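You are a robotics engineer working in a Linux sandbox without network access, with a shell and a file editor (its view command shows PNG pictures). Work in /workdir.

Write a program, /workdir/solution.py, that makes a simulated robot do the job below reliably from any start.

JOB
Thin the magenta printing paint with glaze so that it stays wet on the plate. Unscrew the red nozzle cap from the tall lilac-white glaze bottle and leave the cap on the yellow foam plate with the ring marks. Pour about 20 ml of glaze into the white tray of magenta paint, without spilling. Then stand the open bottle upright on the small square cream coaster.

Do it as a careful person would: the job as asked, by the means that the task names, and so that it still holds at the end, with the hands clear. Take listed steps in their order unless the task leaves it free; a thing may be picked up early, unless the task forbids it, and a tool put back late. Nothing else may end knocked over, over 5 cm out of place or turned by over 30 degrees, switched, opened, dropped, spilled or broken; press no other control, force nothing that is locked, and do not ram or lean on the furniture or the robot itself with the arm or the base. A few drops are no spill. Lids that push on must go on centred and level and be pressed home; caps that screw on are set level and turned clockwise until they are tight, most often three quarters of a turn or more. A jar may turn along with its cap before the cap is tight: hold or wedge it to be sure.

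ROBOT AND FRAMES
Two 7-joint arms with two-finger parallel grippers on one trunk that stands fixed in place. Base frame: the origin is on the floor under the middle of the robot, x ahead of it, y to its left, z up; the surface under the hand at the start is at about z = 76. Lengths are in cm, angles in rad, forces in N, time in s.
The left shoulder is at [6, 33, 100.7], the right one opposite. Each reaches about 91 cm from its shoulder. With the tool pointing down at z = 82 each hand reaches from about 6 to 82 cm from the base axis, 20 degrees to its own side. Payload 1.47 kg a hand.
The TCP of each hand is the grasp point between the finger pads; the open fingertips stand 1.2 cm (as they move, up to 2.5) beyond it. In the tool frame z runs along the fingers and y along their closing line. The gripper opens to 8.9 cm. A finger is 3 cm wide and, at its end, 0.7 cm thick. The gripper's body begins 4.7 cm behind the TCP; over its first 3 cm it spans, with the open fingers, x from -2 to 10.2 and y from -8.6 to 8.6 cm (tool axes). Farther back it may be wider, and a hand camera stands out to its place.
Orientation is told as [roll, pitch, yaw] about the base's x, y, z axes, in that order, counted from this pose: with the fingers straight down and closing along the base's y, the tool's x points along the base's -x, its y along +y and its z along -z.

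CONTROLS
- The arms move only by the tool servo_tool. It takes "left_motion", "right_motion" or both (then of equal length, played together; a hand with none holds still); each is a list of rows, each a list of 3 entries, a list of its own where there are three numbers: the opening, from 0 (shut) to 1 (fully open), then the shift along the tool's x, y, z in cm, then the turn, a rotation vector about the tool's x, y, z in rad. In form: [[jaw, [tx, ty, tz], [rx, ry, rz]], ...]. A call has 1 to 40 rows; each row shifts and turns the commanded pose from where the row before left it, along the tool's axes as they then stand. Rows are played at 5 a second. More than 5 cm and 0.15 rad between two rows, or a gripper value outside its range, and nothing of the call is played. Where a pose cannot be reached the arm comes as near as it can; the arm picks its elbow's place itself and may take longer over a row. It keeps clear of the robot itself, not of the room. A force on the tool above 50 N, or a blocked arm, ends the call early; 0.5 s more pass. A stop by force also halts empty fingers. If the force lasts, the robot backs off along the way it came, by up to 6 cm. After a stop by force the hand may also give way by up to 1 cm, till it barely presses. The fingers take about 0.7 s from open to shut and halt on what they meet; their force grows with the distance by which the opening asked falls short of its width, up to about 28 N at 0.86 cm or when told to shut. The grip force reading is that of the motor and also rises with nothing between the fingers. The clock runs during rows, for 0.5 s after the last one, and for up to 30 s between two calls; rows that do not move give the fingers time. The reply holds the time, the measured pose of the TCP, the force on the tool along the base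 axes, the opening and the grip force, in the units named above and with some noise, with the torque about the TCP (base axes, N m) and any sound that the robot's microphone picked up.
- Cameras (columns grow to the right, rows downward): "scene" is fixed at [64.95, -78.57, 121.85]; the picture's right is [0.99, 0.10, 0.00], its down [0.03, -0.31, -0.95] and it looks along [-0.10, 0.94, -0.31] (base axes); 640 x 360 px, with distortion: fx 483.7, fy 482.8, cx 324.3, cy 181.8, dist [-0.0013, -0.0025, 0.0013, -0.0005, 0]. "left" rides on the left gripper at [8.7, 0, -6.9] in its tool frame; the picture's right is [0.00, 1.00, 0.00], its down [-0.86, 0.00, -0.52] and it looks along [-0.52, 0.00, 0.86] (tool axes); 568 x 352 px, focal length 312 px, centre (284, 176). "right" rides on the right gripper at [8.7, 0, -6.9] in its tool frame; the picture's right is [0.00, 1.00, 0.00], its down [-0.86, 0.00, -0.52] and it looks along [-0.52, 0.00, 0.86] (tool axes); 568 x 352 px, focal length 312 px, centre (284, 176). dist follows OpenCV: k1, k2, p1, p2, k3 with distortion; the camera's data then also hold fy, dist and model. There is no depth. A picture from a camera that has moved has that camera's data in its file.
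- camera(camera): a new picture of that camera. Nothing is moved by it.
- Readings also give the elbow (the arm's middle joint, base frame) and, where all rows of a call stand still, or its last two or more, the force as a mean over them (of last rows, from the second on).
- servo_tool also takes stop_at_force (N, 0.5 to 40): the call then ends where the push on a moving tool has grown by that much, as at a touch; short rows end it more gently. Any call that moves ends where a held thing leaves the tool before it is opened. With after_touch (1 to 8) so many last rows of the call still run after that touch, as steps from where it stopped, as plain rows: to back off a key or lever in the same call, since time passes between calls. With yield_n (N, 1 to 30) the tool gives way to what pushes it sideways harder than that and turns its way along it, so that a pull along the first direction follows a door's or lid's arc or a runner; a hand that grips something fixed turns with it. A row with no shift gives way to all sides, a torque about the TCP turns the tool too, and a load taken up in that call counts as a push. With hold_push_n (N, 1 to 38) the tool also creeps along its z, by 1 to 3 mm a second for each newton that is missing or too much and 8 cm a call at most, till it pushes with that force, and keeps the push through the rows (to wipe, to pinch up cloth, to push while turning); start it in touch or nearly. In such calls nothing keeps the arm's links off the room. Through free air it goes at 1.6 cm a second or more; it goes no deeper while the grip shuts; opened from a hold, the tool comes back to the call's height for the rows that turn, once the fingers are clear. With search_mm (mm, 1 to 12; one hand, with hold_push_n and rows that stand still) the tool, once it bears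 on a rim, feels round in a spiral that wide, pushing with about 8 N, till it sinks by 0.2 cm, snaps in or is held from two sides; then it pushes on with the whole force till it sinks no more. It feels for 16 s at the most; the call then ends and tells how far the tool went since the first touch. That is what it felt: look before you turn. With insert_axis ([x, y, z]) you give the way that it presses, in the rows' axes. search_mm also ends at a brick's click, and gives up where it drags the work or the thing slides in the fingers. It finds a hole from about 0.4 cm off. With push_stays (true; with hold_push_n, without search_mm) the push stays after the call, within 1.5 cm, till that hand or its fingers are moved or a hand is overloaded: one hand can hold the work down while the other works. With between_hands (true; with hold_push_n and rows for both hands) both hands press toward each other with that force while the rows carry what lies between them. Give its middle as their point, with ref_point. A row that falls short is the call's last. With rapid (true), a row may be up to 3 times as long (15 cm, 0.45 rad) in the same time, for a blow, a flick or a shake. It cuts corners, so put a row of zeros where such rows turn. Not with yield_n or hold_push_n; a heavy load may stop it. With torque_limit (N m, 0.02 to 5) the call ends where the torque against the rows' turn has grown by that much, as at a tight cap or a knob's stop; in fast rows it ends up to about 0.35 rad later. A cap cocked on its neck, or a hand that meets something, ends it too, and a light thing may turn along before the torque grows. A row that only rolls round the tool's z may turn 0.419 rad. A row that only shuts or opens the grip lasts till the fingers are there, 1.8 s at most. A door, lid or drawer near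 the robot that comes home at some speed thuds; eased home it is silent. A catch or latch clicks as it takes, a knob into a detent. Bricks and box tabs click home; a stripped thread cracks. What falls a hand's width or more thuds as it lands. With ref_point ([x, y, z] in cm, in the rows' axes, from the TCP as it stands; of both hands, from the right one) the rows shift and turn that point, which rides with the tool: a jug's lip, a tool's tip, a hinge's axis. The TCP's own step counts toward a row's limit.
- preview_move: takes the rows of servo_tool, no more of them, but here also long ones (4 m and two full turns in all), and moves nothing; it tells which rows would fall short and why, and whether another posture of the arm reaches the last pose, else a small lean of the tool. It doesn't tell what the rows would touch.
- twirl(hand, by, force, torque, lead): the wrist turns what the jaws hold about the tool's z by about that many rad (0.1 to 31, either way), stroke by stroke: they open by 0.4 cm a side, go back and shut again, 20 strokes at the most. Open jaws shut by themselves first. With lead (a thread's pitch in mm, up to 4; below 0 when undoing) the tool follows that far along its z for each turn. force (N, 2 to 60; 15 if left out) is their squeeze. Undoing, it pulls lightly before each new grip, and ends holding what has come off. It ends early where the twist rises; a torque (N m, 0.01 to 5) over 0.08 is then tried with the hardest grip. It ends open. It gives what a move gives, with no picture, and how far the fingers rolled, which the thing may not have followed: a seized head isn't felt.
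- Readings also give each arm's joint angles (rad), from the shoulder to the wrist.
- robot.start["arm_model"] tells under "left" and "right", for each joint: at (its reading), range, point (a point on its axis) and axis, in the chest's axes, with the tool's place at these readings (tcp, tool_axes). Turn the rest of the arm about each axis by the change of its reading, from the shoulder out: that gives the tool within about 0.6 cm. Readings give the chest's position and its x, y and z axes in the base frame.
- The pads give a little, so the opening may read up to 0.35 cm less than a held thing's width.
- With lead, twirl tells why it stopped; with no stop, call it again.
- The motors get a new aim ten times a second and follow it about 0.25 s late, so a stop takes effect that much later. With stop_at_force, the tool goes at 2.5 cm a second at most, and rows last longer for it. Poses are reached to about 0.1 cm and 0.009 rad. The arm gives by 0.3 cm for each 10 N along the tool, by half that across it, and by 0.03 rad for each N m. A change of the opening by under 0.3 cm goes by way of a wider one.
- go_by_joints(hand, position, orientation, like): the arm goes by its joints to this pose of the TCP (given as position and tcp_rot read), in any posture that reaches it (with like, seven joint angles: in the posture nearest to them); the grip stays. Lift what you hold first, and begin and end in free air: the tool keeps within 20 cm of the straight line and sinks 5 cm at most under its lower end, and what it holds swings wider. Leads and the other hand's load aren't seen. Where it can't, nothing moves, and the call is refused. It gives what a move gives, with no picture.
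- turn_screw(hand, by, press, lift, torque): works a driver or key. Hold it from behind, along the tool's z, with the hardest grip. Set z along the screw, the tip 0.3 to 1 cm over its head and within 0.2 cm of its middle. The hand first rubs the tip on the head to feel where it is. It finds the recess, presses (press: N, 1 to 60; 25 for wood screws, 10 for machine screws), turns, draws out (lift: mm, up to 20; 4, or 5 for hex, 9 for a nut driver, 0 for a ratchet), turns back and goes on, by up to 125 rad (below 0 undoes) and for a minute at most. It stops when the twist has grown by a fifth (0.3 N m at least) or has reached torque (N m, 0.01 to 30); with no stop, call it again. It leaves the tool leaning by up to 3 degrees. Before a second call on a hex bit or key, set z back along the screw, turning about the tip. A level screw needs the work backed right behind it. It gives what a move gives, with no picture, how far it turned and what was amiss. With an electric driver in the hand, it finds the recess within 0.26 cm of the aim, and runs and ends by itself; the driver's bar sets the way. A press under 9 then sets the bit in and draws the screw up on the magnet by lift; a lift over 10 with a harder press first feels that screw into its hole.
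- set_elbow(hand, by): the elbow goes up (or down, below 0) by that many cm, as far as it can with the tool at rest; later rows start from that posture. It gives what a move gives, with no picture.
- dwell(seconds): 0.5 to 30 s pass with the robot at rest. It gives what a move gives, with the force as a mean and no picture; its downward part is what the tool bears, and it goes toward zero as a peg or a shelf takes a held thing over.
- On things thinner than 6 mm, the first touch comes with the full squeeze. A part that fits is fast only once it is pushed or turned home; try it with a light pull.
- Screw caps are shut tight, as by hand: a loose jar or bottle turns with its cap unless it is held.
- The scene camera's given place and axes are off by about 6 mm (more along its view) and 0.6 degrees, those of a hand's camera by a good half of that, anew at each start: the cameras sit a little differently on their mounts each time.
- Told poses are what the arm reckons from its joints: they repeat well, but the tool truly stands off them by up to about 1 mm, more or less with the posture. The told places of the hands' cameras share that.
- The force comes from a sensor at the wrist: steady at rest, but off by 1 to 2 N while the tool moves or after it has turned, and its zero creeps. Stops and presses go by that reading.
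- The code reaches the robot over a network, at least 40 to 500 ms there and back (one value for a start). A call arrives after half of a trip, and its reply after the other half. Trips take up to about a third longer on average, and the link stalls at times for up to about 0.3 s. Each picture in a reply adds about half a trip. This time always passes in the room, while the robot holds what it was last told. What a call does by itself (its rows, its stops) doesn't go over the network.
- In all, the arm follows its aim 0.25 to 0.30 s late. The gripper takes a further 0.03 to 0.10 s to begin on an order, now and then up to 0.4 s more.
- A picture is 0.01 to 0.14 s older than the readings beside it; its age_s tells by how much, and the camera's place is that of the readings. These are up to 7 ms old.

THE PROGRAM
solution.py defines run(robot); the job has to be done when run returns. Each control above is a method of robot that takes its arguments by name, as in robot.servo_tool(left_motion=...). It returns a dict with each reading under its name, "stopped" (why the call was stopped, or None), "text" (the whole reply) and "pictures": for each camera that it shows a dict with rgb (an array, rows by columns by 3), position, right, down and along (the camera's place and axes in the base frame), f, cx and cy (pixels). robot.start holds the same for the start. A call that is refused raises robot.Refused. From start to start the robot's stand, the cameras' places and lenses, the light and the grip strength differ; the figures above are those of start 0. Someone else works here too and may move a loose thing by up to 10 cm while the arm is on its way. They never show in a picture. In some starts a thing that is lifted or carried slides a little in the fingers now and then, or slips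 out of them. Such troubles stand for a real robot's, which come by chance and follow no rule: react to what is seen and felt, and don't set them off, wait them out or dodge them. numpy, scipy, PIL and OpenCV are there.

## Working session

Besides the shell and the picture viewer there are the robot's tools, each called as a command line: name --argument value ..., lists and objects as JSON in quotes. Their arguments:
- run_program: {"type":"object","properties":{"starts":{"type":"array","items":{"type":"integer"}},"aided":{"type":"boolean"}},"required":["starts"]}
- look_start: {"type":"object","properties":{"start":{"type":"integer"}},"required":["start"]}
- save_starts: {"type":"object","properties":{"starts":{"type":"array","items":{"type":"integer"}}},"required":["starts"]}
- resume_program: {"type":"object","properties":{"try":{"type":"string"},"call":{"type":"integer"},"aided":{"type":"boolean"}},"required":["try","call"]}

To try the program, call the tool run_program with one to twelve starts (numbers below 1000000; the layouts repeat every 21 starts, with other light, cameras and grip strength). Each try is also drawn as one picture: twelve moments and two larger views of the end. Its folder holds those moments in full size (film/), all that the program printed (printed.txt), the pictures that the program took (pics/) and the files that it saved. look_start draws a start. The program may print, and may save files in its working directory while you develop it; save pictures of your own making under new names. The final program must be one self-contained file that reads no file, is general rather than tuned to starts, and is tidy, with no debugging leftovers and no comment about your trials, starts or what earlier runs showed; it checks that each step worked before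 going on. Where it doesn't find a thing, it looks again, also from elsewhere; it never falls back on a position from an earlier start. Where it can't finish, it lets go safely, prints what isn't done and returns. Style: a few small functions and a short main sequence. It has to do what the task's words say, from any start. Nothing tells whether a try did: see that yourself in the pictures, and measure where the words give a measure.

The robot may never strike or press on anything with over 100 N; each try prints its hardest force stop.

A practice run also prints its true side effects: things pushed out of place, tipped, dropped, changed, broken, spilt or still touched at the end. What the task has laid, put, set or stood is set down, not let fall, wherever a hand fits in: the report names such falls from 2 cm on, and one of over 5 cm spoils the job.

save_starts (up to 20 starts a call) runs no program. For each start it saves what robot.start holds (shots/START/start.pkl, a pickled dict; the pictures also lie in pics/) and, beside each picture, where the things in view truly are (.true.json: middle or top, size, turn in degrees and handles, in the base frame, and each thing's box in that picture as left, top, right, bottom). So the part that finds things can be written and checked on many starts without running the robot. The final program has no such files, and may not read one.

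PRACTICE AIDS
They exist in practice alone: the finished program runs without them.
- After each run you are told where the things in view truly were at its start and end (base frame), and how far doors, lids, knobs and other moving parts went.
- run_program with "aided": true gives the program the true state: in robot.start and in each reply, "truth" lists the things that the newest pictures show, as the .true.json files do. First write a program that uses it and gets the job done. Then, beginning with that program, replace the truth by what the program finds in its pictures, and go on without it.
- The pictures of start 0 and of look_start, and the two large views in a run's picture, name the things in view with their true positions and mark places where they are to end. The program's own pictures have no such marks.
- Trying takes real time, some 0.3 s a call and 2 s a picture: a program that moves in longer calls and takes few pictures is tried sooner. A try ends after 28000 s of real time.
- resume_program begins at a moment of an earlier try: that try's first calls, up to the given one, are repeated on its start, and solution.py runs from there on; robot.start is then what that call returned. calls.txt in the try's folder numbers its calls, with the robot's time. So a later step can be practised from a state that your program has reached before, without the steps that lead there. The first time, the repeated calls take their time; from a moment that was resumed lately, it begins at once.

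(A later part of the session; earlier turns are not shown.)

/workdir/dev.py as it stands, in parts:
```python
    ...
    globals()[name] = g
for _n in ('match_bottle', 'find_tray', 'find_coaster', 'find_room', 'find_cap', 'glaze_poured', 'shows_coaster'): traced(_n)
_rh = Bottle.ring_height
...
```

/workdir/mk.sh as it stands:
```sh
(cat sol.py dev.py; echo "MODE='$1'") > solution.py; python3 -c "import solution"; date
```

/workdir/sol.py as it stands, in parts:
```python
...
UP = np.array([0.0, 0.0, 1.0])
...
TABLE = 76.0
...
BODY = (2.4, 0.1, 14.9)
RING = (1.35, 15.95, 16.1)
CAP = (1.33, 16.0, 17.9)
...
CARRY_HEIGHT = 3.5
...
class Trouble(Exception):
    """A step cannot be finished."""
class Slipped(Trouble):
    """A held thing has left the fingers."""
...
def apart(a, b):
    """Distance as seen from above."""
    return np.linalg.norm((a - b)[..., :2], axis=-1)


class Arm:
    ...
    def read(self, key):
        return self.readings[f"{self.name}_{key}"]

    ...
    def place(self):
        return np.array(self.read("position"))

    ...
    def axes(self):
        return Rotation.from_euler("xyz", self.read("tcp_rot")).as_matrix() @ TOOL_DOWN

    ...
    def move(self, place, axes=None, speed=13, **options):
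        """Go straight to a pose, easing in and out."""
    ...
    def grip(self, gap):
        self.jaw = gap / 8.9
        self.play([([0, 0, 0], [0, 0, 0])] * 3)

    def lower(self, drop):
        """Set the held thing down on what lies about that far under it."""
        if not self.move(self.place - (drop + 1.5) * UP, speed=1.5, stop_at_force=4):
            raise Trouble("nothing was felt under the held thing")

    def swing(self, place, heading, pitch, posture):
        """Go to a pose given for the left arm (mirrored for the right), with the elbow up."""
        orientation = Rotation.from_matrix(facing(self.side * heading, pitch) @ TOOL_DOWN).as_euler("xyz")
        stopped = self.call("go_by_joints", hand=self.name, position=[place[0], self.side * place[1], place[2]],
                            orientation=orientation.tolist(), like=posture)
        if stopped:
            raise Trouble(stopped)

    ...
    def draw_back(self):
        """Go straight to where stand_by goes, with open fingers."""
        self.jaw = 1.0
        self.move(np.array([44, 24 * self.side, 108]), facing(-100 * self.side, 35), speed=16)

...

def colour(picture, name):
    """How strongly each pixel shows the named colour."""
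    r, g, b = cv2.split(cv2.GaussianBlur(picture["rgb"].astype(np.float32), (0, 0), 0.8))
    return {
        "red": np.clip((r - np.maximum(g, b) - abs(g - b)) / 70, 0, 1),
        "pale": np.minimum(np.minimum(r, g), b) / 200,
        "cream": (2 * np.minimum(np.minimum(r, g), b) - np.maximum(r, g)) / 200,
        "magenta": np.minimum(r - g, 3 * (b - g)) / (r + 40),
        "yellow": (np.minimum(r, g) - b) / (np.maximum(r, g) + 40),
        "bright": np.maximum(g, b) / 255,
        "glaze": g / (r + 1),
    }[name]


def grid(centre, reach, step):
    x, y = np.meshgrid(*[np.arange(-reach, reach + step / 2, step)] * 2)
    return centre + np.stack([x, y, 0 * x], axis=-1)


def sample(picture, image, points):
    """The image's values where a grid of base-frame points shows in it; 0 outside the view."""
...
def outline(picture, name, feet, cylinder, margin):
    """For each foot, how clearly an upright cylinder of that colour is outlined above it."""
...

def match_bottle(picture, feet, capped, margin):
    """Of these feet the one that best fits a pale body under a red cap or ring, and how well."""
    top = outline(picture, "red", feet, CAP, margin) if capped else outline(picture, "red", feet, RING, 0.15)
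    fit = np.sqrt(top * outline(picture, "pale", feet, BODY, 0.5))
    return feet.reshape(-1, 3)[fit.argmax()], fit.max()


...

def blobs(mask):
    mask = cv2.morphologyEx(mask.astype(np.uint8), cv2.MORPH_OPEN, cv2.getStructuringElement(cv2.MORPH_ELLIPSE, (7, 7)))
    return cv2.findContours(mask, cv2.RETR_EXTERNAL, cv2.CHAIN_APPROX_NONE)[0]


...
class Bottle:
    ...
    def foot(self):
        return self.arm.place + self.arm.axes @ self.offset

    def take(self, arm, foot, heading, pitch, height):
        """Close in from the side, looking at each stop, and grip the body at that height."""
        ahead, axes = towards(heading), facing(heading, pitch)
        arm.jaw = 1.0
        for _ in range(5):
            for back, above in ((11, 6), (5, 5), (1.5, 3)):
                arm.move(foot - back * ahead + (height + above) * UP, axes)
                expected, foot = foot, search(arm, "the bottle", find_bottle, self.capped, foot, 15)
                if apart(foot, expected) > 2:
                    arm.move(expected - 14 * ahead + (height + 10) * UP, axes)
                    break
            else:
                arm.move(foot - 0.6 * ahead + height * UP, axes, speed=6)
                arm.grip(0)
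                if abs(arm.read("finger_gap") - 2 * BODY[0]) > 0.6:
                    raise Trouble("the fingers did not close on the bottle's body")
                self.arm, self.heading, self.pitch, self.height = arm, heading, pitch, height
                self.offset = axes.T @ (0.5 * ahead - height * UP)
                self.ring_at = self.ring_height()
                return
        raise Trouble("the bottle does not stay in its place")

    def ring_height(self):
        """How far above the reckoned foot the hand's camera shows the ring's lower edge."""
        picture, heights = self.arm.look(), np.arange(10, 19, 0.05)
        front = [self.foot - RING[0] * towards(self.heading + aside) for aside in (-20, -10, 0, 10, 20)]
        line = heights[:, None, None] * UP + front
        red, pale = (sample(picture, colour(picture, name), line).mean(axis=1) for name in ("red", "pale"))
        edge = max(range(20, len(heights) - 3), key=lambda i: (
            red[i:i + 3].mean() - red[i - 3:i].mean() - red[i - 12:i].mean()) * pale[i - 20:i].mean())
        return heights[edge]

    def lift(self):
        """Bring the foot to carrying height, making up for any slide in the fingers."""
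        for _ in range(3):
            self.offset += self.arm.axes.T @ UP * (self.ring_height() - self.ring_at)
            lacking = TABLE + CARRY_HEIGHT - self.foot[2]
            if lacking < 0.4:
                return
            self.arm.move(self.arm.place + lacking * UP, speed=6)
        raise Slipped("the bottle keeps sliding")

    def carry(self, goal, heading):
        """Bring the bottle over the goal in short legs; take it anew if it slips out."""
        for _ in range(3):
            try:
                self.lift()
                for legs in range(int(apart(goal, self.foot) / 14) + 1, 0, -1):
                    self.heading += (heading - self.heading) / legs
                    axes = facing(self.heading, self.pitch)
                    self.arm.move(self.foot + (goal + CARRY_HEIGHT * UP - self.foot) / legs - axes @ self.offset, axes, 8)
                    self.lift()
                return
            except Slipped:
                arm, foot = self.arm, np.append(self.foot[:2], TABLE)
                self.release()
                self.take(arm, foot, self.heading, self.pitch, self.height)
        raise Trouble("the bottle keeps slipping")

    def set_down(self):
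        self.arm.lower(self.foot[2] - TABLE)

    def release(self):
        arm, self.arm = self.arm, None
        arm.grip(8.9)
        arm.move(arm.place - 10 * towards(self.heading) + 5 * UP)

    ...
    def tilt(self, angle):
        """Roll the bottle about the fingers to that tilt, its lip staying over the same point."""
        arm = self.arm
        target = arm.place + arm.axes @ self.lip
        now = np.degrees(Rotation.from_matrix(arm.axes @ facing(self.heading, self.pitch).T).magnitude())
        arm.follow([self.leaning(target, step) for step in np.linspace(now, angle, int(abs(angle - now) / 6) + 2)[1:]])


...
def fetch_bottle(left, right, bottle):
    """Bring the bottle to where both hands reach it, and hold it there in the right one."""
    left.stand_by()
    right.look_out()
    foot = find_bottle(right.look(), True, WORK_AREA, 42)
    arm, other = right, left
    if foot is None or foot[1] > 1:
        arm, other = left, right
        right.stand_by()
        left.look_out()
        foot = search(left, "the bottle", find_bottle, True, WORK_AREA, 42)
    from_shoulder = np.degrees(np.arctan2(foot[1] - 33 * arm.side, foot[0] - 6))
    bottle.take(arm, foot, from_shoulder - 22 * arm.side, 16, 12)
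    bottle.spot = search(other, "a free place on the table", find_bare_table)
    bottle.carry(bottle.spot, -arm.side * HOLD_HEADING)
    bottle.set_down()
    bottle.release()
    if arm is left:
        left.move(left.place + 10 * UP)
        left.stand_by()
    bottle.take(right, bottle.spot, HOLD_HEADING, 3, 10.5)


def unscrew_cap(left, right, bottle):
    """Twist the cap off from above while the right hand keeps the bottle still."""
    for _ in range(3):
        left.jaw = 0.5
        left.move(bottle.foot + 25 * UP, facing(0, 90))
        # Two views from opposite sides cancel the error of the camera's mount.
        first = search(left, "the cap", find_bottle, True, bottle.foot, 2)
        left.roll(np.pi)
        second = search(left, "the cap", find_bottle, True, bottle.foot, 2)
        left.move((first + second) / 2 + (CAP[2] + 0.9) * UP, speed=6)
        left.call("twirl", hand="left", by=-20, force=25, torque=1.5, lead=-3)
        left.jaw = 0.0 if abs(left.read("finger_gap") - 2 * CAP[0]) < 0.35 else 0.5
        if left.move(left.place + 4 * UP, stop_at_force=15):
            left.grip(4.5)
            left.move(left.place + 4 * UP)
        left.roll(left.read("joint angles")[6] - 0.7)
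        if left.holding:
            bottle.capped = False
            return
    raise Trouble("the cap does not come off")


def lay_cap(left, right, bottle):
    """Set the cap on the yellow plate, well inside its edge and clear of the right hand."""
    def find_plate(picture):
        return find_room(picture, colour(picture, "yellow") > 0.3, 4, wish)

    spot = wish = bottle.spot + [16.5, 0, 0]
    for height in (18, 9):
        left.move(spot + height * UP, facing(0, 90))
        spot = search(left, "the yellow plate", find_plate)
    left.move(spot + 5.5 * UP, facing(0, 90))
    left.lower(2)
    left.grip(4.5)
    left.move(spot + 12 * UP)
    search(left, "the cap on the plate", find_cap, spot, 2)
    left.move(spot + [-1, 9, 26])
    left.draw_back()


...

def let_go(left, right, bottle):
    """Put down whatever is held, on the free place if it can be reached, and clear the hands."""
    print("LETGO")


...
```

View /tmp/m.png

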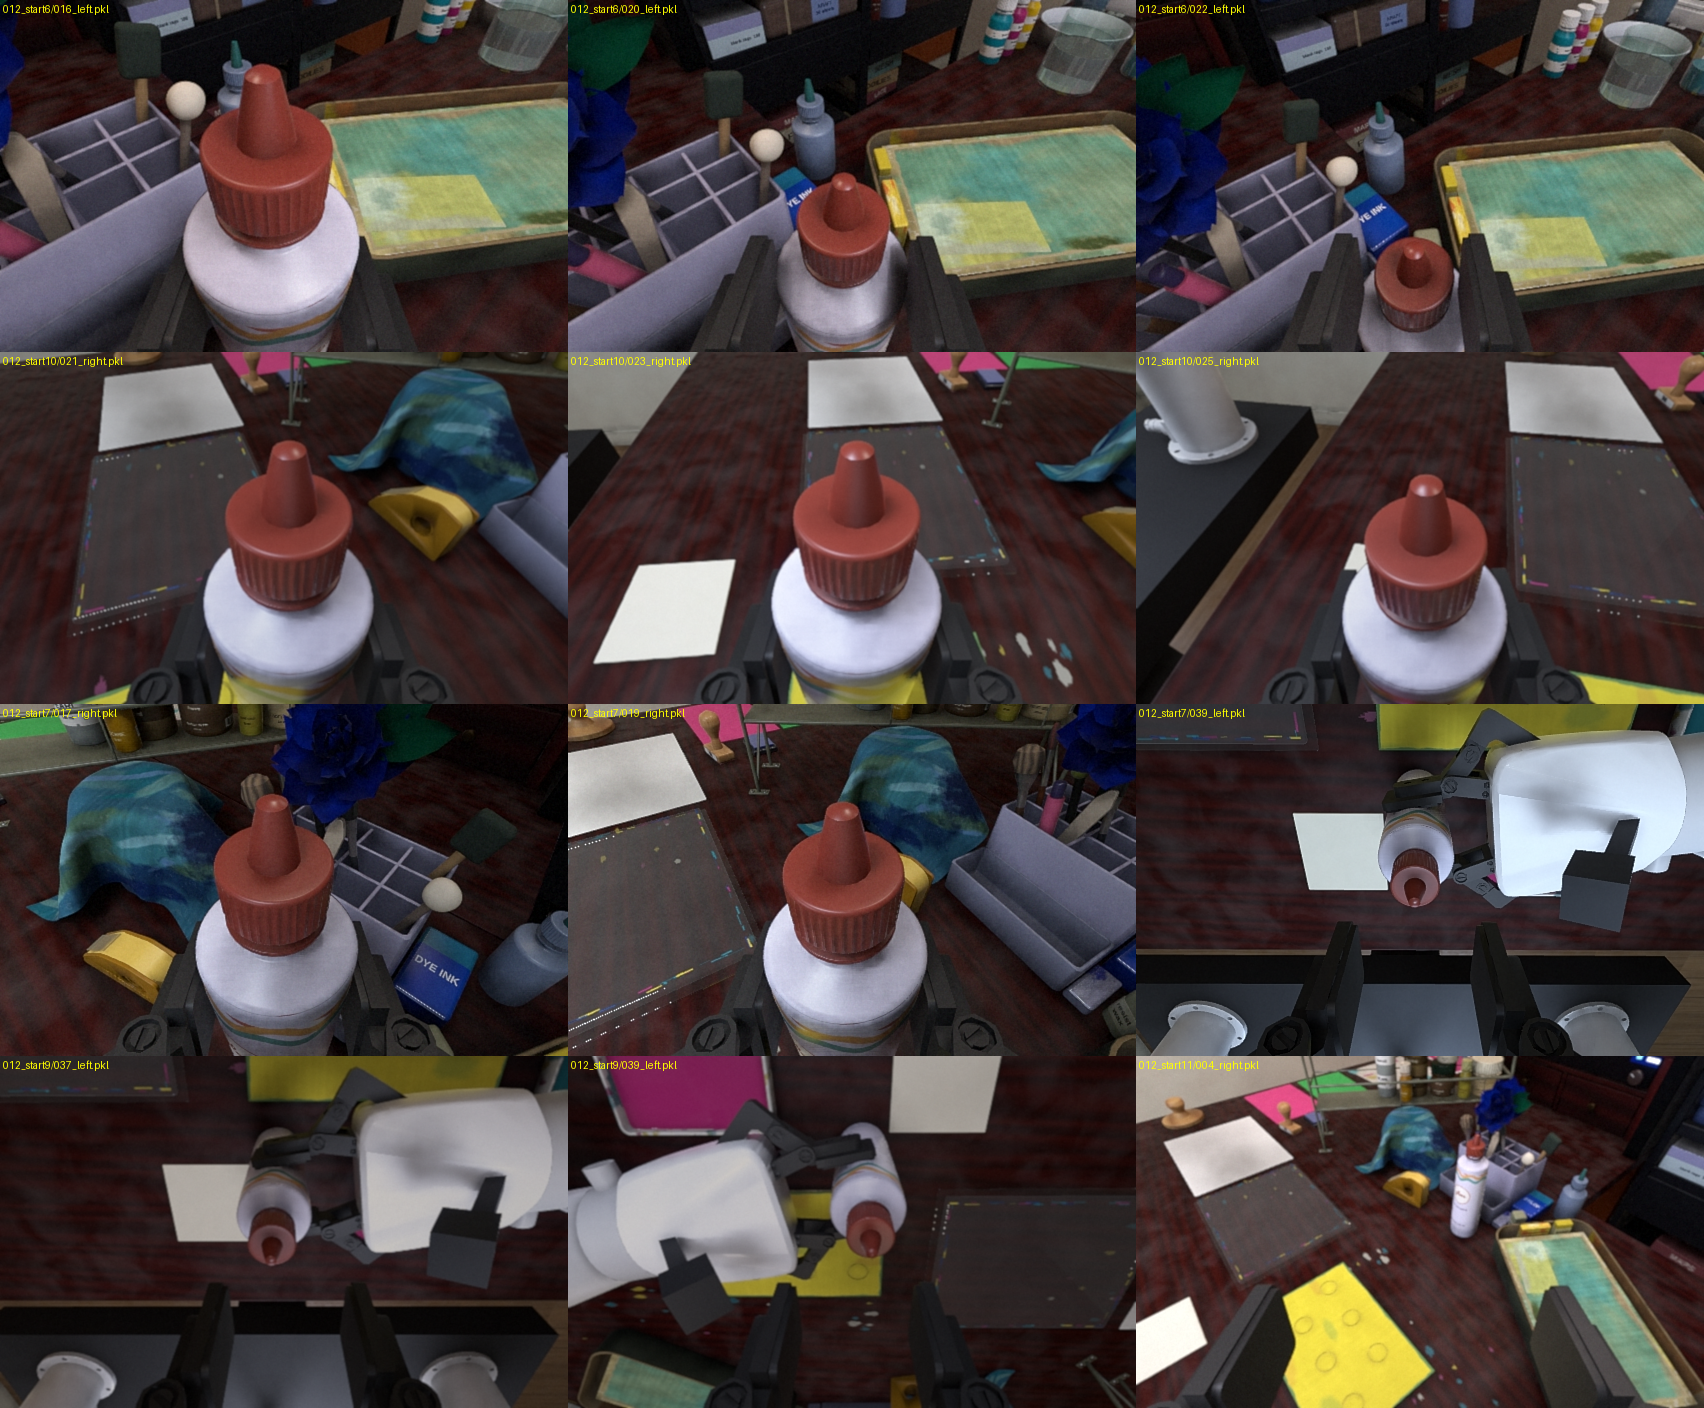

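```bash
cd /workdir && python3 - <<'EOF'
s=open('sol.py').read()
def rep(a,b):
    global s
    assert s.count(a)==1,(a,s.count(a));s=s.replace(a,b)
def cut(a,b,new):
    global s
    i=s.index(a);j=s.index(b,i);s=s[:i]+new+s[j:]
cut('def colour(','def grid(','''def colour(picture, name):
    """How strongly each pixel shows the named colour."""
    r, g, b = cv2.split(cv2.GaussianBlur(picture["rgb"].astype(np.float32), (0, 0), 0.8))
    redness, least = r - np.maximum(g, b) - abs(g - b), np.minimum(np.minimum(r, g), b)
    return {
        "red": np.clip(redness / 30, 0, 1) * np.clip(r / 50 - 1, 0, 1),
        "reddish": redness > 0.2 * r,
        "whitish": least > np.maximum(0.7 * r, 40),
        "pale": least / 200,
        "cream": (2 * least - np.maximum(r, g)) / 200,
        "magenta": np.minimum(r - g, 3 * (b - g)) / (r + 40),
        "yellow": (np.minimum(r, g) - b) / (np.maximum(r, g) + 40),
        "bright": np.maximum(g, b) / 255,
        "glaze": g / (r + 1),
    }[name]


''')
cut('def match_bottle(','def blobs(','''def bottle_fit(picture, feet, capped, margin):
    """For each foot, how well the picture fits a pale body under a red cap or neck ring."""
    top = outline(picture, "red", feet, CAP, margin) if capped else outline(picture, "red", feet, RING, 0.15)
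    return np.sqrt(top * outline(picture, "pale", feet, BODY, 0.5))


def find_bottle(picture, capped, around, reach):
    """The foot of the standing bottle; the farther from where it is expected, the better it must fit."""
    feet = grid(around, reach, 0.4)
    fit = bottle_fit(picture, feet, capped, 0.4) - apart(feet, around) / 200
    if fit.max() < 0.15:
        return None
    feet = grid(feet.reshape(-1, 3)[fit.argmax()], 1, 0.05)
    return feet.reshape(-1, 3)[bottle_fit(picture, feet, capped, 0.2).argmax()]


''')
cut('        red, pale = (sample','    def lift','''        red, white = (sample(picture, colour(picture, name), line) for name in ("reddish", "whitish"))
        return heights[max(range(20, len(heights) - 5), key=lambda i: red[i:i + 5].mean() + 2 * white[i - 20:i].mean())]

''')
rep('''            lacking = TABLE + CARRY_HEIGHT - self.foot[2]
''','''            if self.arm.place[2] - self.foot[2] > BODY[2] - 2:
                break
            lacking = TABLE + CARRY_HEIGHT - self.foot[2]
''')
rep('''raise Slipped("the bottle keeps sliding")''','''raise Slipped("the bottle has slid too far")''')
rep('''                arm, foot = self.arm, np.append(self.foot[:2], TABLE)
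''','''                arm, foot = self.arm, np.append(self.foot[:2], TABLE)
                if arm.holding:
                    arm.lower(self.foot[2] - TABLE)
''')
cut('    def lower(','    def swing','''    def lower(self, drop):
        """Ease the held thing down by about that much; tells whether it came to rest there."""
        goal = self.place - (drop + 1.5) * UP
        for _ in range(3):
            touched = self.move(goal, speed=1.5, stop_at_force=4)
            if self.place[2] < goal[2] + 3:
                return touched
        return False

''')
rep('''        self.arm.lower(self.foot[2] - TABLE)

''','''        if not self.arm.lower(self.foot[2] - TABLE):
            raise Trouble("the bottle did not come to rest")

''')
rep('''    left.lower(2)
''','''    if not left.lower(2):
        raise Trouble("the cap did not come to rest")
''')
rep('''foot - 0.6 * ahead + height * UP''','foot - 0.3 * ahead + height * UP')
rep('''(0.5 * ahead - height * UP)''','(0.3 * ahead - height * UP)')
rep('''22 * arm.side, 16, 12)''','22 * arm.side, 10, 11)')
rep('''    def ring_height''','''    def reseat(self, foot):
        """Grip the standing bottle anew, now that its place is known more exactly."""
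        self.arm.grip(6)
        self.arm.move(foot - self.arm.axes @ self.offset, speed=3)
        self.arm.grip(0)
        self.ring_at = self.ring_height()

    def ring_height''')
rep('''        left.move((first + second) / 2 + (CAP[2] + 0.9) * UP, speed=6)
''','''        bottle.reseat((first + second) / 2)
        left.move(bottle.foot + (CAP[2] + 0.9) * UP, speed=6)
''')
cut('def let_go','def run','''def let_go(robot, left, bottle):
    """Put down whatever is held, the bottle upright on the free place, and clear the hands."""
    def clear_left():
        if left.holding:
            left.move(bottle.spot + [16.5, 0, 18])
            left.lower(15)
            left.grip(4.5)
        left.move(np.append(left.place[:2], max(left.place[2], TABLE + 26)))
        left.draw_back()

    def bring_back():
        if abs(bottle.arm.axes[2, 1]) > 0.1:
            bottle.tilt(0)
        if bottle.spot is not None and apart(bottle.foot, bottle.spot) > 3:
            bottle.carry(bottle.spot, bottle.heading)

    def put_down():
        if bottle.arm:
            bottle.arm.lower(bottle.foot[2] - TABLE)
            bottle.release()

    for step in [clear_left] * (bottle.arm is not left) + [bring_back, put_down] * (bottle.arm is not None):
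        try:
            step()
        except (Trouble, robot.Refused) as reason:
            print(f"While letting go: {reason}.")


''')
rep('let_go(left, right, bottle)','let_go(robot, left, bottle)')
open('sol.py','w').write(s)
d=open('dev.py').read().replace("'match_bottle'","'find_bottle'")
open('dev.py','w').write(d)
EOF
python3 - <<'EOF'
import pickle,glob
from sol import *
for f in sorted(glob.glob('runs/012*/*left.pkl')):
    p,t,who=pickle.load(open(f,'rb'))
    c=[x for x in t if x['name']=='nozzle cap' and x['centre'][2]<79]
    if not c: continue
    c=np.array(c[0]['centre']);G=grid(np.append(c[:2],76),20,0.3);fit=outline(p,'red',G,(CAP[0],.3,2.0),.5)
    print(f,who,fit[apart(G,c)<2].max().round(2),fit[apart(G,c)>3].max().round(2))
EOF
sh mk.sh weigh
```

```text
runs/012_start1/052_left.pkl lay_cap>search 0.7 0.11
runs/012_start1/067_left.pkl stand_on_coaster>search 0.63 0.22
runs/012_start1/072_left.pkl stand_on_coaster 0.6 0.11
runs/012_start10/056_left.pkl lay_cap>search 0.75 0.11
runs/012_start10/069_left.pkl stand_on_coaster>search 0.67 0.33
runs/012_start10/074_left.pkl stand_on_coaster 0.67 0.12
runs/012_start11/054_left.pkl lay_cap>search 0.7 0.14
runs/012_start11/069_left.pkl stand_on_coaster>search 0.72 0.29
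runs/012_start11/074_left.pkl stand_on_coaster 0.72 0.12
runs/012_start2/054_left.pkl lay_cap>search 0.66 0.12
runs/012_start2/069_left.pkl stand_on_coaster>search 0.56 0.2
runs/012_start2/074_left.pkl stand_on_coaster 0.6 0.1
runs/012_start6/074_left.pkl lay_cap>search 0.98 0.15
runs/012_start6/087_left.pkl stand_on_coaster>search 0.88 0.46
runs/012_start6/092_left.pkl stand_on_coaster 0.86 0.19
runs/012_start7/054_left.pkl lay_cap>search 0.36 0.07
runs/012_start7/056_left.pkl lay_cap>search 0.27 0.04
runs/012_start7/058_left.pkl lay_cap>search 0.48 0.04
runs/012_start8/054_left.pkl lay_cap>search 0.69 0.12
runs/012_start8/065_left.pkl stand_on_coaster>search 0.73 0.3
runs/012_start8/070_left.pkl stand_on_coaster 0.76 0.15
runs/012_start9/052_left.pkl lay_cap>search 0.72 0.15
runs/012_start9/067_left.pkl stand_on_coaster>search 0.33 0.12
runs/012_start9/072_left.pkl stand_on_coaster 0.36 0.09
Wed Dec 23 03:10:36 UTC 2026
```

run_program --starts '[6,7,10,12,13,14,15,16,17,18,19,20]' --aided true

```text
start 6: the program ran to its end; ended at 93 s after 57 calls; force stops 0; side effects: none; picture: runs/013_start6/film.png
truly, at the start (base frame, cm): glaze bottle middle [87.7, 3.3, 84.7], turned -86.0 degrees; paint tray middle [40.0, -8.0, 77.0], turned -90.0 degrees; blank pulpboard coaster middle [40.0, 15.0, 76.1], turned -90.0 degrees; paint tray middle [55.5, -23.5, 77.0], turned -88.0 degrees; craft foam plate middle [58.6, -1.2, 76.3], turned -90.0 degrees
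truly, at the end (base frame, cm): glaze bottle middle [45.7, 2.8, 84.7], turned -145.0 degrees; paint tray middle [40.0, -8.0, 77.0], turned -90.0 degrees; blank pulpboard coaster middle [40.0, 15.0, 76.1], turned -90.0 degrees; nozzle cap middle [62.7, 4.1, 78.2], turned 28.0 degrees; craft foam plate middle [58.6, -1.2, 76.3], turned -90.0 degrees; paint tray middle [55.5, -23.5, 77.0], turned -88.0 degrees; tape dispenser middle [85.3, 17.8, 79.1], turned -78.0 degrees; gel printing plate middle [61.7, 29.5, 76.6], turned -90.0 degrees; print offcut middle [88.1, -11.4, 79.2], its own corners [[89.3, -5.9, 79.1], [83.0, -13.7, 79.1], [86.9, -16.8, 79.2], [93.2, -9.0, 79.1]], 100% lying open; wax block middle [94.2, -3.4, 78.3], turned -123.0 degrees; texture stamp middle [93.8, -6.9, 78.6], turned -123.0 degrees; monoprint middle [87.0, -19.6, 79.1], its own corners [[88.0, -5.2, 79.1], [74.2, -26.5, 79.1], [85.9, -34.1, 79.1], [99.8, -12.8, 79.1]], 100% lying open; ball stylus middle [98.9, 2.0, 82.7], turned -90.0 degrees; paper pad middle [87.0, -19.6, 77.7], turned -123.0 degrees; marker middle [98.2, 10.3, 82.6], turned -90.0 degrees; print tray middle [87.0, -19.6, 78.2], turned -123.0 degrees
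truly, parts that move: brayer roller turns from 0 (shut) to 360 (open) degrees: 0 at the start, 0 to 0 on the way, 0 at the end
Stopped: the left hand is empty. Not done: leave the cap on the plate, pour the glaze, stand the bottle on the coaster.
While letting go: stopped in row 1 (left hand): the held thing left the tool; the commanded pose is now the measured one.
REAL 183

start 7: the program ran to its end; ended at 422 s after 232 calls; force stops 0; side effects: none; picture: runs/013_start7/film.png
truly, at the start (base frame, cm): glaze bottle middle [87.7, -6.7, 84.7], turned -86.0 degrees; paint tray middle [40.0, -18.0, 77.0], turned -90.0 degrees; blank pulpboard coaster middle [40.0, 5.0, 76.1], turned -90.0 degrees; paint tray middle [55.5, -33.5, 77.0], turned -88.0 degrees; gel printing plate middle [61.7, 19.5, 76.6], turned -90.0 degrees; craft foam plate middle [58.6, -11.2, 76.3], turned -90.0 degrees
truly, at the end (base frame, cm): glaze bottle middle [40.2, 6.0, 85.0], turned -35.0 degrees; paint tray middle [40.0, -18.0, 77.0], turned -90.0 degrees; blank pulpboard coaster middle [40.0, 5.0, 76.1], turned -90.0 degrees; craft foam plate middle [58.6, -11.2, 76.3], turned -90.0 degrees; nozzle cap middle [61.9, -5.5, 78.2], turned 145.0 degrees; paint tray middle [55.5, -33.5, 77.0], turned -88.0 degrees; gel printing plate middle [61.7, 19.5, 76.6], turned -90.0 degrees; paper sheet middle [62.2, 49.5, 76.0], its own corners [[51.2, 63.2, 76.0], [51.7, 35.4, 76.0], [73.2, 35.7, 76.0], [72.8, 63.6, 76.0]], 100% lying open
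WEIGH 2.708 +- 0.091
Poured about 19 ml.
WEIGH 2.391 +- 0.229
GRAMS 32.4
REAL 1413

start 10: the program ran to its end; ended at 315 s after 221 calls; force stops 0; side effects: none; picture: runs/013_start10/film.png
truly, at the start (base frame, cm): glaze bottle middle [87.7, -1.7, 84.7], turned -86.0 degrees; paint tray middle [40.0, -13.0, 77.0], turned -90.0 degrees; blank pulpboard coaster middle [40.0, 10.0, 76.1], turned -90.0 degrees; gel printing plate middle [61.7, 24.5, 76.6], turned -90.0 degrees; paint tray middle [55.5, -28.5, 77.0], turned -88.0 degrees; craft foam plate middle [58.6, -6.2, 76.3], turned -90.0 degrees
truly, at the end (base frame, cm): glaze bottle middle [40.3, 10.1, 85.0], turned -35.0 degrees; paint tray middle [40.0, -13.0, 77.0], turned -90.0 degrees; blank pulpboard coaster middle [40.0, 10.0, 76.1], turned -90.0 degrees; craft foam plate middle [58.6, -6.2, 76.3], turned -90.0 degrees; nozzle cap middle [62.0, -0.2, 78.2], turned 153.0 degrees; paint tray middle [55.5, -28.5, 77.0], turned -88.0 degrees; gel printing plate middle [61.7, 24.5, 76.6], turned -90.0 degrees
WEIGH 2.499 +- 0.232
Poured about 22 ml.
WEIGH 2.573 +- 0.040
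GRAMS -7.5
REAL 1102

start 12: the program ran to its end; ended at 359 s after 217 calls; force stops 0; side effects: none; picture: runs/013_start12/film.png
truly, at the start (base frame, cm): glaze bottle middle [87.7, -1.7, 84.7], turned -86.0 degrees; paint tray middle [40.0, -13.0, 77.0], turned -90.0 degrees; blank pulpboard coaster middle [40.0, 10.0, 76.1], turned -90.0 degrees; gel printing plate middle [61.7, 24.5, 76.6], turned -90.0 degrees; craft foam plate middle [58.6, -6.2, 76.3], turned -90.0 degrees
truly, at the end (base frame, cm): glaze bottle middle [40.1, 10.9, 85.0], turned -35.0 degrees; paint tray middle [40.0, -13.0, 77.0], turned -90.0 degrees; blank pulpboard coaster middle [40.0, 10.0, 76.1], turned -90.0 degrees; craft foam plate middle [58.6, -6.2, 76.3], turned -90.0 degrees; nozzle cap middle [61.5, 0.0, 78.2], turned 151.0 degrees; paint tray middle [55.5, -28.5, 77.0], turned -88.0 degrees; gel printing plate middle [61.7, 24.5, 76.6], turned -90.0 degrees
WEIGH 2.759 +- 0.038
Poured about 22 ml.
WEIGH 2.540 +- 0.025
GRAMS 22.2
REAL 1340

start 13: the program ran to its end; ended at 331 s after 221 calls; force stops 0; side effects: none; picture: runs/013_start13/film.png
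truly, at the start (base frame, cm): glaze bottle middle [87.7, -1.7, 84.7], turned -86.0 degrees; paint tray middle [40.0, -13.0, 77.0], turned -90.0 degrees; blank pulpboard coaster middle [40.0, 10.0, 76.1], turned -90.0 degrees; craft foam plate middle [58.6, -6.2, 76.3], turned -90.0 degrees; paint tray middle [55.5, -28.5, 77.0], turned -88.0 degrees; gel printing plate middle [61.7, 24.5, 76.6], turned -90.0 degrees
truly, at the end (base frame, cm): glaze bottle middle [40.0, 11.0, 85.0], turned -35.0 degrees; paint tray middle [40.0, -13.0, 77.0], turned -90.0 degrees; blank pulpboard coaster middle [40.0, 10.0, 76.1], turned -90.0 degrees; craft foam plate middle [58.6, -6.2, 76.3], turned -90.0 degrees; nozzle cap middle [61.6, 0.0, 78.2], turned 149.0 degrees; paint tray middle [55.5, -28.5, 77.0], turned -88.0 degrees; gel printing plate middle [61.7, 24.5, 76.6], turned -90.0 degrees
WEIGH 2.738 +- 0.028
Poured about 22 ml.
WEIGH 2.356 +- 0.113
GRAMS 39.0
REAL 1163

start 14: the program ran to its end; ended at 375 s after 232 calls; force stops 0; side effects: palette magenta was pushed out of place; something was spilt; picture: runs/013_start14/film.png
truly, at the start (base frame, cm): glaze bottle middle [87.7, -1.7, 84.7], turned -86.0 degrees; paint tray middle [40.0, -13.0, 77.0], turned -90.0 degrees; blank pulpboard coaster middle [40.0, 10.0, 76.1], turned -90.0 degrees
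truly, at the end (base frame, cm): glaze bottle middle [44.6, -1.2, 85.1], turned -38.0 degrees; paint tray middle [43.0, -4.1, 77.0], turned -93.0 degrees; blank pulpboard coaster middle [40.0, 10.0, 76.1], turned -90.0 degrees; craft foam plate middle [58.6, -6.2, 76.3], turned -90.0 degrees; nozzle cap middle [61.1, -0.1, 78.2], turned 151.0 degrees; paint tray middle [55.5, -28.5, 77.0], turned -88.0 degrees; gel printing plate middle [61.7, 24.5, 76.6], turned -90.0 degrees; print offcut middle [88.1, -16.4, 79.2], its own corners [[89.3, -10.9, 79.1], [83.0, -18.7, 79.1], [86.9, -21.8, 79.2], [93.2, -14.0, 79.1]], 100% lying open
WEIGH 2.714 +- 0.029
Poured about 20 ml.
WEIGH 2.467 +- 0.136
GRAMS 25.3
Stopped: the bottle did not come to rest. Not done: stand the bottle on the coaster.
REAL 1527

start 15: the program ran to its end; ended at 358 s after 223 calls; force stops 0; side effects: none; picture: runs/013_start15/film.png
truly, at the start (base frame, cm): glaze bottle middle [87.7, -1.7, 84.7], turned -86.0 degrees; paint tray middle [40.0, -13.0, 77.0], turned -90.0 degrees; blank pulpboard coaster middle [40.0, 10.0, 76.1], turned -90.0 degrees; craft foam plate middle [58.6, -6.2, 76.3], turned -90.0 degrees; paint tray middle [55.5, -28.5, 77.0], turned -88.0 degrees; gel printing plate middle [61.7, 24.5, 76.6], turned -90.0 degrees
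truly, at the end (base frame, cm): glaze bottle middle [40.3, 11.0, 85.0], turned -35.0 degrees; paint tray middle [40.0, -13.0, 77.0], turned -90.0 degrees; blank pulpboard coaster middle [40.0, 10.0, 76.1], turned -90.0 degrees; craft foam plate middle [58.6, -6.2, 76.3], turned -90.0 degrees; nozzle cap middle [61.5, -0.1, 78.2], turned 149.0 degrees; paint tray middle [55.5, -28.5, 77.0], turned -88.0 degrees; gel printing plate middle [61.7, 24.5, 76.6], turned -90.0 degrees
WEIGH 2.736 +- 0.034
Poured about 21 ml.
WEIGH 2.490 +- 0.042
GRAMS 25.1
REAL 1258

start 16: the program ran to its end; ended at 330 s after 217 calls; force stops 0; side effects: none; picture: runs/013_start16/film.png
truly, at the start (base frame, cm): glaze bottle middle [87.7, -1.7, 84.7], turned -86.0 degrees; paint tray middle [40.0, -13.0, 77.0], turned -90.0 degrees; blank pulpboard coaster middle [40.0, 10.0, 76.1], turned -90.0 degrees; gel printing plate middle [61.7, 24.5, 76.6], turned -90.0 degrees; craft foam plate middle [58.6, -6.2, 76.3], turned -90.0 degrees; paint tray middle [55.5, -28.5, 77.0], turned -88.0 degrees
truly, at the end (base frame, cm): glaze bottle middle [40.1, 10.5, 85.0], turned -36.0 degrees; paint tray middle [40.0, -13.0, 77.0], turned -90.0 degrees; blank pulpboard coaster middle [40.0, 10.0, 76.1], turned -90.0 degrees; craft foam plate middle [58.6, -6.2, 76.3], turned -90.0 degrees; nozzle cap middle [61.9, 0.4, 78.2], turned 149.0 degrees; paint tray middle [55.5, -28.5, 77.0], turned -88.0 degrees; gel printing plate middle [61.7, 24.5, 76.6], turned -90.0 degrees
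WEIGH 2.740 +- 0.070
Poured about 23 ml.
WEIGH 2.537 +- 0.051
GRAMS 20.7
REAL 1115

start 17: the program ran to its end; ended at 354 s after 219 calls; force stops 0; side effects: none; picture: runs/013_start17/film.png
truly, at the start (base frame, cm): glaze bottle middle [87.7, -1.7, 84.7], turned -86.0 degrees; paint tray middle [40.0, -13.0, 77.0], turned -90.0 degrees; blank pulpboard coaster middle [40.0, 10.0, 76.1], turned -90.0 degrees; paint tray middle [55.5, -28.5, 77.0], turned -88.0 degrees
truly, at the end (base frame, cm): glaze bottle middle [39.7, 10.7, 85.0], turned -35.0 degrees; paint tray middle [40.0, -13.0, 77.0], turned -90.0 degrees; blank pulpboard coaster middle [40.0, 10.0, 76.1], turned -90.0 degrees; craft foam plate middle [58.6, -6.2, 76.3], turned -90.0 degrees; nozzle cap middle [61.5, -0.1, 78.2], turned 151.0 degrees; paint tray middle [55.5, -28.5, 77.0], turned -88.0 degrees; gel printing plate middle [61.7, 24.5, 76.6], turned -90.0 degrees
WEIGH 2.760 +- 0.052
Poured about 20 ml.
WEIGH 2.601 +- 0.037
GRAMS 16.2
REAL 1231

start 18: the program ran to its end; ended at 342 s after 221 calls; force stops 0; side effects: none; picture: runs/013_start18/film.png
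truly, at the start (base frame, cm): glaze bottle middle [87.7, -1.7, 84.7], turned -86.0 degrees; paint tray middle [40.0, -13.0, 77.0], turned -90.0 degrees; blank pulpboard coaster middle [40.0, 10.0, 76.1], turned -90.0 degrees; gel printing plate middle [61.7, 24.5, 76.6], turned -90.0 degrees; craft foam plate middle [58.6, -6.2, 76.3], turned -90.0 degrees; paint tray middle [55.5, -28.5, 77.0], turned -88.0 degrees
truly, at the end (base frame, cm): glaze bottle middle [39.6, 10.6, 85.0], turned -35.0 degrees; paint tray middle [40.0, -13.0, 77.0], turned -90.0 degrees; blank pulpboard coaster middle [40.0, 10.0, 76.1], turned -90.0 degrees; craft foam plate middle [58.6, -6.2, 76.3], turned -90.0 degrees; nozzle cap middle [61.9, 0.0, 78.2], turned 151.0 degrees; paint tray middle [55.5, -28.5, 77.0], turned -88.0 degrees; gel printing plate middle [61.7, 24.5, 76.6], turned -90.0 degrees
WEIGH 2.755 +- 0.030
Poured about 22 ml.
WEIGH 2.603 +- 0.023
GRAMS 15.4
REAL 1212

start 19: the program ran to its end; ended at 380 s after 215 calls; force stops 0; side effects: none; picture: runs/013_start19/film.png
truly, at the start (base frame, cm): glaze bottle middle [87.7, -1.7, 84.7], turned -86.0 degrees; paint tray middle [40.0, -13.0, 77.0], turned -90.0 degrees; blank pulpboard coaster middle [40.0, 10.0, 76.1], turned -90.0 degrees; gel printing plate middle [61.7, 24.5, 76.6], turned -90.0 degrees; craft foam plate middle [58.6, -6.2, 76.3], turned -90.0 degrees
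truly, at the end (base frame, cm): glaze bottle middle [39.9, 11.4, 85.0], turned -35.0 degrees; paint tray middle [40.0, -13.0, 77.0], turned -90.0 degrees; blank pulpboard coaster middle [40.0, 10.0, 76.1], turned -90.0 degrees; craft foam plate middle [58.6, -6.2, 76.3], turned -90.0 degrees; nozzle cap middle [62.0, -0.5, 78.2], turned 151.0 degrees; paint tray middle [55.5, -28.5, 77.0], turned -88.0 degrees; gel printing plate middle [61.7, 24.5, 76.6], turned -90.0 degrees
WEIGH 2.733 +- 0.040
Poured about 22 ml.
WEIGH 2.584 +- 0.022
GRAMS 15.2
REAL 1260

start 20: the program ran to its end; ended at 376 s after 232 calls; force stops 0; side effects: none; picture: runs/013_start20/film.png
truly, at the start (base frame, cm): glaze bottle middle [87.7, -1.7, 84.7], turned -86.0 degrees; paint tray middle [40.0, -13.0, 77.0], turned -90.0 degrees; blank pulpboard coaster middle [40.0, 10.0, 76.1], turned -90.0 degrees; paint tray middle [55.5, -28.5, 77.0], turned -88.0 degrees; gel printing plate middle [61.7, 24.5, 76.6], turned -90.0 degrees; craft foam plate middle [58.6, -6.2, 76.3], turned -90.0 degrees
truly, at the end (base frame, cm): glaze bottle middle [44.8, 1.2, 84.7], turned -35.0 degrees; paint tray middle [40.0, -13.0, 77.0], turned -90.0 degrees; blank pulpboard coaster middle [40.0, 10.0, 76.1], turned -90.0 degrees; craft foam plate middle [58.6, -6.2, 76.3], turned -90.0 degrees; nozzle cap middle [61.9, -0.6, 78.2], turned 152.0 degrees; paint tray middle [55.5, -28.5, 77.0], turned -88.0 degrees; gel printing plate middle [61.7, 24.5, 76.6], turned -90.0 degrees
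WEIGH 2.712 +- 0.028
Poured about 20 ml.
WEIGH 2.607 +- 0.075
GRAMS 10.7
Stopped: the bottle did not come to rest. Not done: stand the bottle on the coaster.
REAL 1304
```

```bash
cd /workdir; cat > lg.sh <<'EOF'
# lg.sh dir from to
awk -v a=$2 -v b=$3 '/^[0-9]+ \[/{n=$1} n>=a&&n<=b' runs/$1/log.txt | sed "s/'glaze bottle'/B/;s/'nozzle cap'/C/;s/ \[[-0-9.]*, [-0-9.]*, [-0-9.]*, [-0-9.]*, [-0-9.]*, [-0-9.]*, [-0-9.]*\]//;s/the force on the tool changed.*/TOUCH/;s/fetch_bottle/F/;s/stand_on_coaster/S/;s/pour_glaze>pour_glaze/P/" | cut -c1-${4:-210}
EOF
sh lg.sh 013_start6 14 60 | grep -v find_bottle; echo; sh lg.sh 013_start20 205 240
```

```text
14 [28] F>take>move left 18.8 [86.72, 4.67, 87.0] [-0.1, 0.1, -0.6] 8.89
15 [32] F>take>grip left 20.9 [86.69, 4.72, 86.99] [-0.2, 0.8, -0.5] 4.6
16 [33] F>take>ring_height LOOK left [(B, [88.0, 3.6, 84.7], 0), (C, [88.0, 3.5, 93.8], 0)]
      ring_height 16.45 [86.91  4.54 75.99]
17 [34] F>search LOOK right [(B, [88.0, 3.6, 84.7], 0), (C, [88.0, 3.5, 93.8], 0)]
      find_room [46.2  4.2 76. ]
18 [36] F>carry>lift>ring_height LOOK left [(B, [88.0, 3.5, 84.7], 0), (C, [88.0, 3.5, 93.8], 0)]
      ring_height 16.45 [86.91  4.54 75.99]
19 [39] F>carry>lift>move left 23.4 [86.73, 4.71, 90.52] [-0.1, 0.1, -3.0] 4.6
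20 [41] F>carry>lift>ring_height LOOK left [(B, [88.0, 3.6, 88.2], 0), (C, [88.0, 3.6, 97.3], 0)]
      ring_height 16.35 [86.94  4.5  79.52]
21 [48] F>carry>move left 26.4 [73.21, 4.68, 90.5] [0.2, 0.5, -3.2] 4.6
22 [50] F>carry>lift>ring_height LOOK left [(B, [74.0, 3.2, 88.2], 1), (C, [74.1, 3.1, 97.3], 1)]
      ring_height 16.6 [73.32  4.49 79.4 ]
23 [56] F>carry>move left 29.5 [59.68, 4.63, 90.47] [0.1, 0.2, -3.5] 4.6
24 [58] F>carry>lift>ring_height LOOK left [(B, [60.0, 2.9, 88.2], 0), (C, [60.0, 2.9, 97.3], 0)]
      ring_height 16.3 [59.75  4.3  79.52]
25 [64] F>carry>move left 32.6 [46.25, 4.52, 90.61] [0.1, -0.1, -3.2] 4.6
26 [66] F>carry>lift>ring_height LOOK left [(B, [46.0, 2.8, 88.3], 0), (C, [46.0, 2.8, 97.4], 0)]
      ring_height 16.4 [46.21  4.2  79.51]
27 [74] F>set_down>lower>move left 36.4 [46.32, 4.48, 86.95] [0.3, -0.2, -0.1] 4.6 stopped in row 14 (left hand): TOUCH
28 [77] F>release>grip left 38.1 [46.33, 4.5, 86.93] [0.0, 0.3, -0.1] 8.84
29 [80] F>release>move left 40.1 [48.02, 14.4, 91.98] [0.1, 0.3, -0.1] 8.84
30 [82] F>move left 41.8 [48.02, 14.37, 102.0] [-0.4, 0.2, -0.1] 8.84
31 [84] F>stand_by>swing left 43.7 [43.97, 24.02, 107.99] [0.0, -0.2, 0.1] 8.84
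32 [89] F>take>move right 46.7 [48.05, -6.66, 92.54] [0.2, -0.3, 0.2] 8.89
33 [90] F>take>search LOOK right [(B, [46.0, 2.8, 84.7], 0), (C, [46.0, 2.8, 93.7], 0)]
34 [92] F>take>move right 48.4 [46.51, -2.19, 91.44] [0.2, -0.4, 0.0] 8.89
35 [93] F>take>search LOOK right [(B, [46.0, 2.8, 84.7], 0), (C, [46.0, 2.8, 93.7], 0)]
36 [95] F>take>move right 50.0 [45.87, 1.04, 89.51] [0.2, -0.3, -0.2] 8.89
37 [97] F>take>search LOOK right [(B, [46.0, 2.8, 84.7], 0), (C, [46.0, 2.8, 93.7], 0)]
38 [99] F>take>move right 51.8 [45.63, 2.71, 86.45] [0.4, -0.2, 0.0] 8.89
39 [102] F>take>grip right 53.6 [45.69, 2.68, 86.49] [0.5, -0.2, 0.2] 4.69
40 [103] F>take>ring_height LOOK right [(B, [45.8, 2.8, 84.7], 0), (C, [45.7, 2.8, 93.8], 0)]
      ring_height 15.8 [45.64  2.96 75.99]
41 [113] unscrew_cap>move left 59.0 [45.64, 2.95, 101.01] [-0.3, -0.4, 0.1] 4.4
42 [115] unscrew_cap>search LOOK left [(B, [45.8, 2.8, 84.7], 0), (C, [45.7, 2.8, 93.8], 0)]
43 [120] unscrew_cap>roll left 62.2 [45.57, 2.9, 101.13] [-0.1, -0.2, 0.3] 4.4
44 [122] unscrew_cap>search LOOK left [(B, [45.8, 2.8, 84.7], 0), (C, [45.7, 2.8, 93.8], 0)]
45 [124] unscrew_cap>reseat>grip right 64.1 [45.68, 2.68, 86.49] [0.2, -0.1, -0.2] 6.05
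46 [126] unscrew_cap>reseat>move right 65.3 [45.6, 2.57, 86.51] [0.4, 0.0, -0.1] 6.05
47 [128] unscrew_cap>reseat>grip right 66.8 [45.64, 2.57, 86.52] [0.6, -0.2, -0.2] 4.69
48 [129] unscrew_cap>reseat>ring_height LOOK right [(B, [45.7, 2.8, 84.7], 0), (C, [45.6, 2.8, 93.8], 0)]
      ring_height 15.85 [45.58  2.85 76.02]
49 [133] unscrew_cap>move left 69.3 [45.48, 2.84, 94.88] [-0.1, -0.2, 0.4] 4.4
50 [151] unscrew_cap left 79.5 [45.63, 2.99, 95.75] [-0.3, -0.1, -0.1] 2.64 fingers rolled: -5.061 strokes: 2 stopped: it has come off its thread and is still held
51 [158] unscrew_cap>move left 81.8 [45.61, 3.0, 99.71] [-0.3, -0.1, -0.2] 2.64
52 [163] unscrew_cap>roll left 84.0 [45.65, 3.0, 99.74] [0.1, -0.2, -0.2] 2.64
53 [170] lay_cap>move left 86.3 [62.71, 4.1, 93.85] [0.1, -0.2, -0.3] 0.0
54 [173] let_go>clear_left>move left 87.2 [62.7, 4.14, 93.82] [-0.1, 0.0, -0.1] 0.0 stopped in row 1 (left hand): the held thing left the tool; the commanded pose is now the measured one
55 [175] let_go>put_down>lower>move right 88.5 [45.63, 2.59, 86.52] [-0.3, -0.1, 0.1] 4.69 stopped in row 3 (right hand): TOUCH
56 [179] let_go>put_down>release>grip right 90.5 [45.65, 2.58, 86.52] [0.1, -0.1, -0.1] 8.84
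57 [183] let_go>put_down>release>move right 92.4 [47.34, -7.36, 91.51] [0.1, 0.0, -0.1] 8.89

207 [1246] S>carry>lift>ring_height LOOK right [(B, [44.9, 0.5, 84.7], 0), (C, [61.9, -0.6, 78.2], 0)]
      ring_height 16.4 [44.95 -0.12 75.91]
208 [1249] S>carry>lift>move right 347.2 [45.01, -0.45, 90.05] [0.1, 0.0, -2.2] 4.6
209 [1250] S>carry>lift>ring_height LOOK right [(B, [44.8, 0.7, 85.1], 0), (C, [61.9, -0.6, 78.2], 0)]
      ring_height 13.75 [44.95 -0.22 79.55]
210 [1252] S>carry>lift>move right 348.9 [44.99, -0.46, 91.95] [0.3, 0.0, -2.2] 4.6
211 [1253] S>carry>lift>ring_height LOOK right [(B, [44.8, 0.7, 87.1], 0), (C, [61.9, -0.6, 78.2], 0)]
      ring_height 18.45 [44.93 -0.23 79.45]
212 [1256] S>carry>move right 350.7 [45.13, -0.2, 89.57] [-0.3, -0.6, 4.8] 4.6
213 [1257] S>carry>lift>ring_height LOOK right [(B, [45.0, 0.9, 84.7], 1), (C, [61.9, -0.6, 78.2], 0)]
      ring_height 12.95 [45.12  0.11 79.77]
214 [1259] S>carry>lift>move right 352.6 [45.03, -0.2, 91.86] [0.4, -0.1, -2.4] 4.6
215 [1260] S>carry>lift>ring_height LOOK right [(B, [44.9, 0.9, 87.0], 0), (C, [61.9, -0.6, 78.2], 0)]
      ring_height 15.75 [45.02  0.1  79.26]
216 [1262] S>search LOOK left [(B, [44.9, 0.9, 87.0], 0), (C, [61.9, -0.6, 78.2], 0)]
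      find_coaster [40.1  9.7 76. ]
217 [1263] S>carry>lift>ring_height LOOK right [(B, [44.9, 0.9, 87.0], 0), (C, [61.9, -0.6, 78.2], 0)]
      ring_height 15.75 [45.02  0.1  79.26]
218 [1267] S>carry>move right 356.1 [40.23, 9.42, 92.13] [0.3, 0.0, -2.3] 4.6
219 [1268] S>carry>lift>ring_height LOOK right [(B, [40.1, 10.5, 87.2], 0), (C, [61.9, -0.6, 78.2], 0)]
      ring_height 18.5 [40.14  9.64 79.53]
220 [1272] S>set_down>lower>move right 359.1 [40.26, 9.42, 90.51] [0.1, 0.0, -2.5] 4.56 stopped in row 10 (right hand): TOUCH
221 [1275] S>set_down>lower>move right 360.6 [40.27, 9.46, 90.48] [-0.3, -0.3, -0.1] 4.56 stopped in row 4 (right hand): TOUCH
222 [1278] S>set_down>lower>move right 362.1 [40.24, 9.43, 90.48] [-0.2, 0.2, 0.0] 4.56 stopped in row 4 (right hand): TOUCH
223 [1281] let_go>clear_left>move left 363.3 [43.99, 24.04, 107.96] [-1.4, 2.3, 2.2] 8.88
224 [1283] let_go>clear_left>draw_back>move left 364.5 [43.99, 24.04, 107.96] [-1.4, 2.2, 2.2] 8.88
225 [1284] let_go>bring_back>carry>lift>ring_height LOOK right [(B, [40.1, 10.5, 85.0], 1), (C, [61.9, -0.6, 78.2], 0)]
      ring_height 15.3 [40.16  9.66 80.63]
226 [1288] let_go>bring_back>carry>move right 367.2 [44.96, -0.06, 90.21] [-1.4, 2.6, 8.8] 4.56
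227 [1290] let_go>bring_back>carry>lift>ring_height LOOK right [(B, [44.8, 1.1, 84.8], 2), (C, [61.9, -0.6, 78.2], 0)]
      ring_height 15.5 [44.81  0.38 79.92]
228 [1292] let_go>put_down>lower>move right 369.1 [45.01, -0.2, 90.21] [-0.9, 0.3, 1.2] 4.56 stopped in row 4 (right hand): TOUCH
229 [1295] let_go>put_down>lower>move right 370.6 [45.06, -0.24, 90.21] [-0.4, 0.0, 0.9] 4.56 stopped in row 4 (right hand): TOUCH
230 [1299] let_go>put_down>lower>move right 372.1 [45.07, -0.23, 90.21] [-0.7, 0.2, 0.7] 4.56 stopped in row 4 (right hand): TOUCH
231 [1302] let_go>put_down>release>grip right 373.8 [45.05, -0.27, 90.2] [-0.1, 0.3, 0.1] 8.88
232 [1304] let_go>put_down>release>move right 375.8 [46.74, -10.19, 95.15] [-0.3, 0.2, 0.1] 8.88
```

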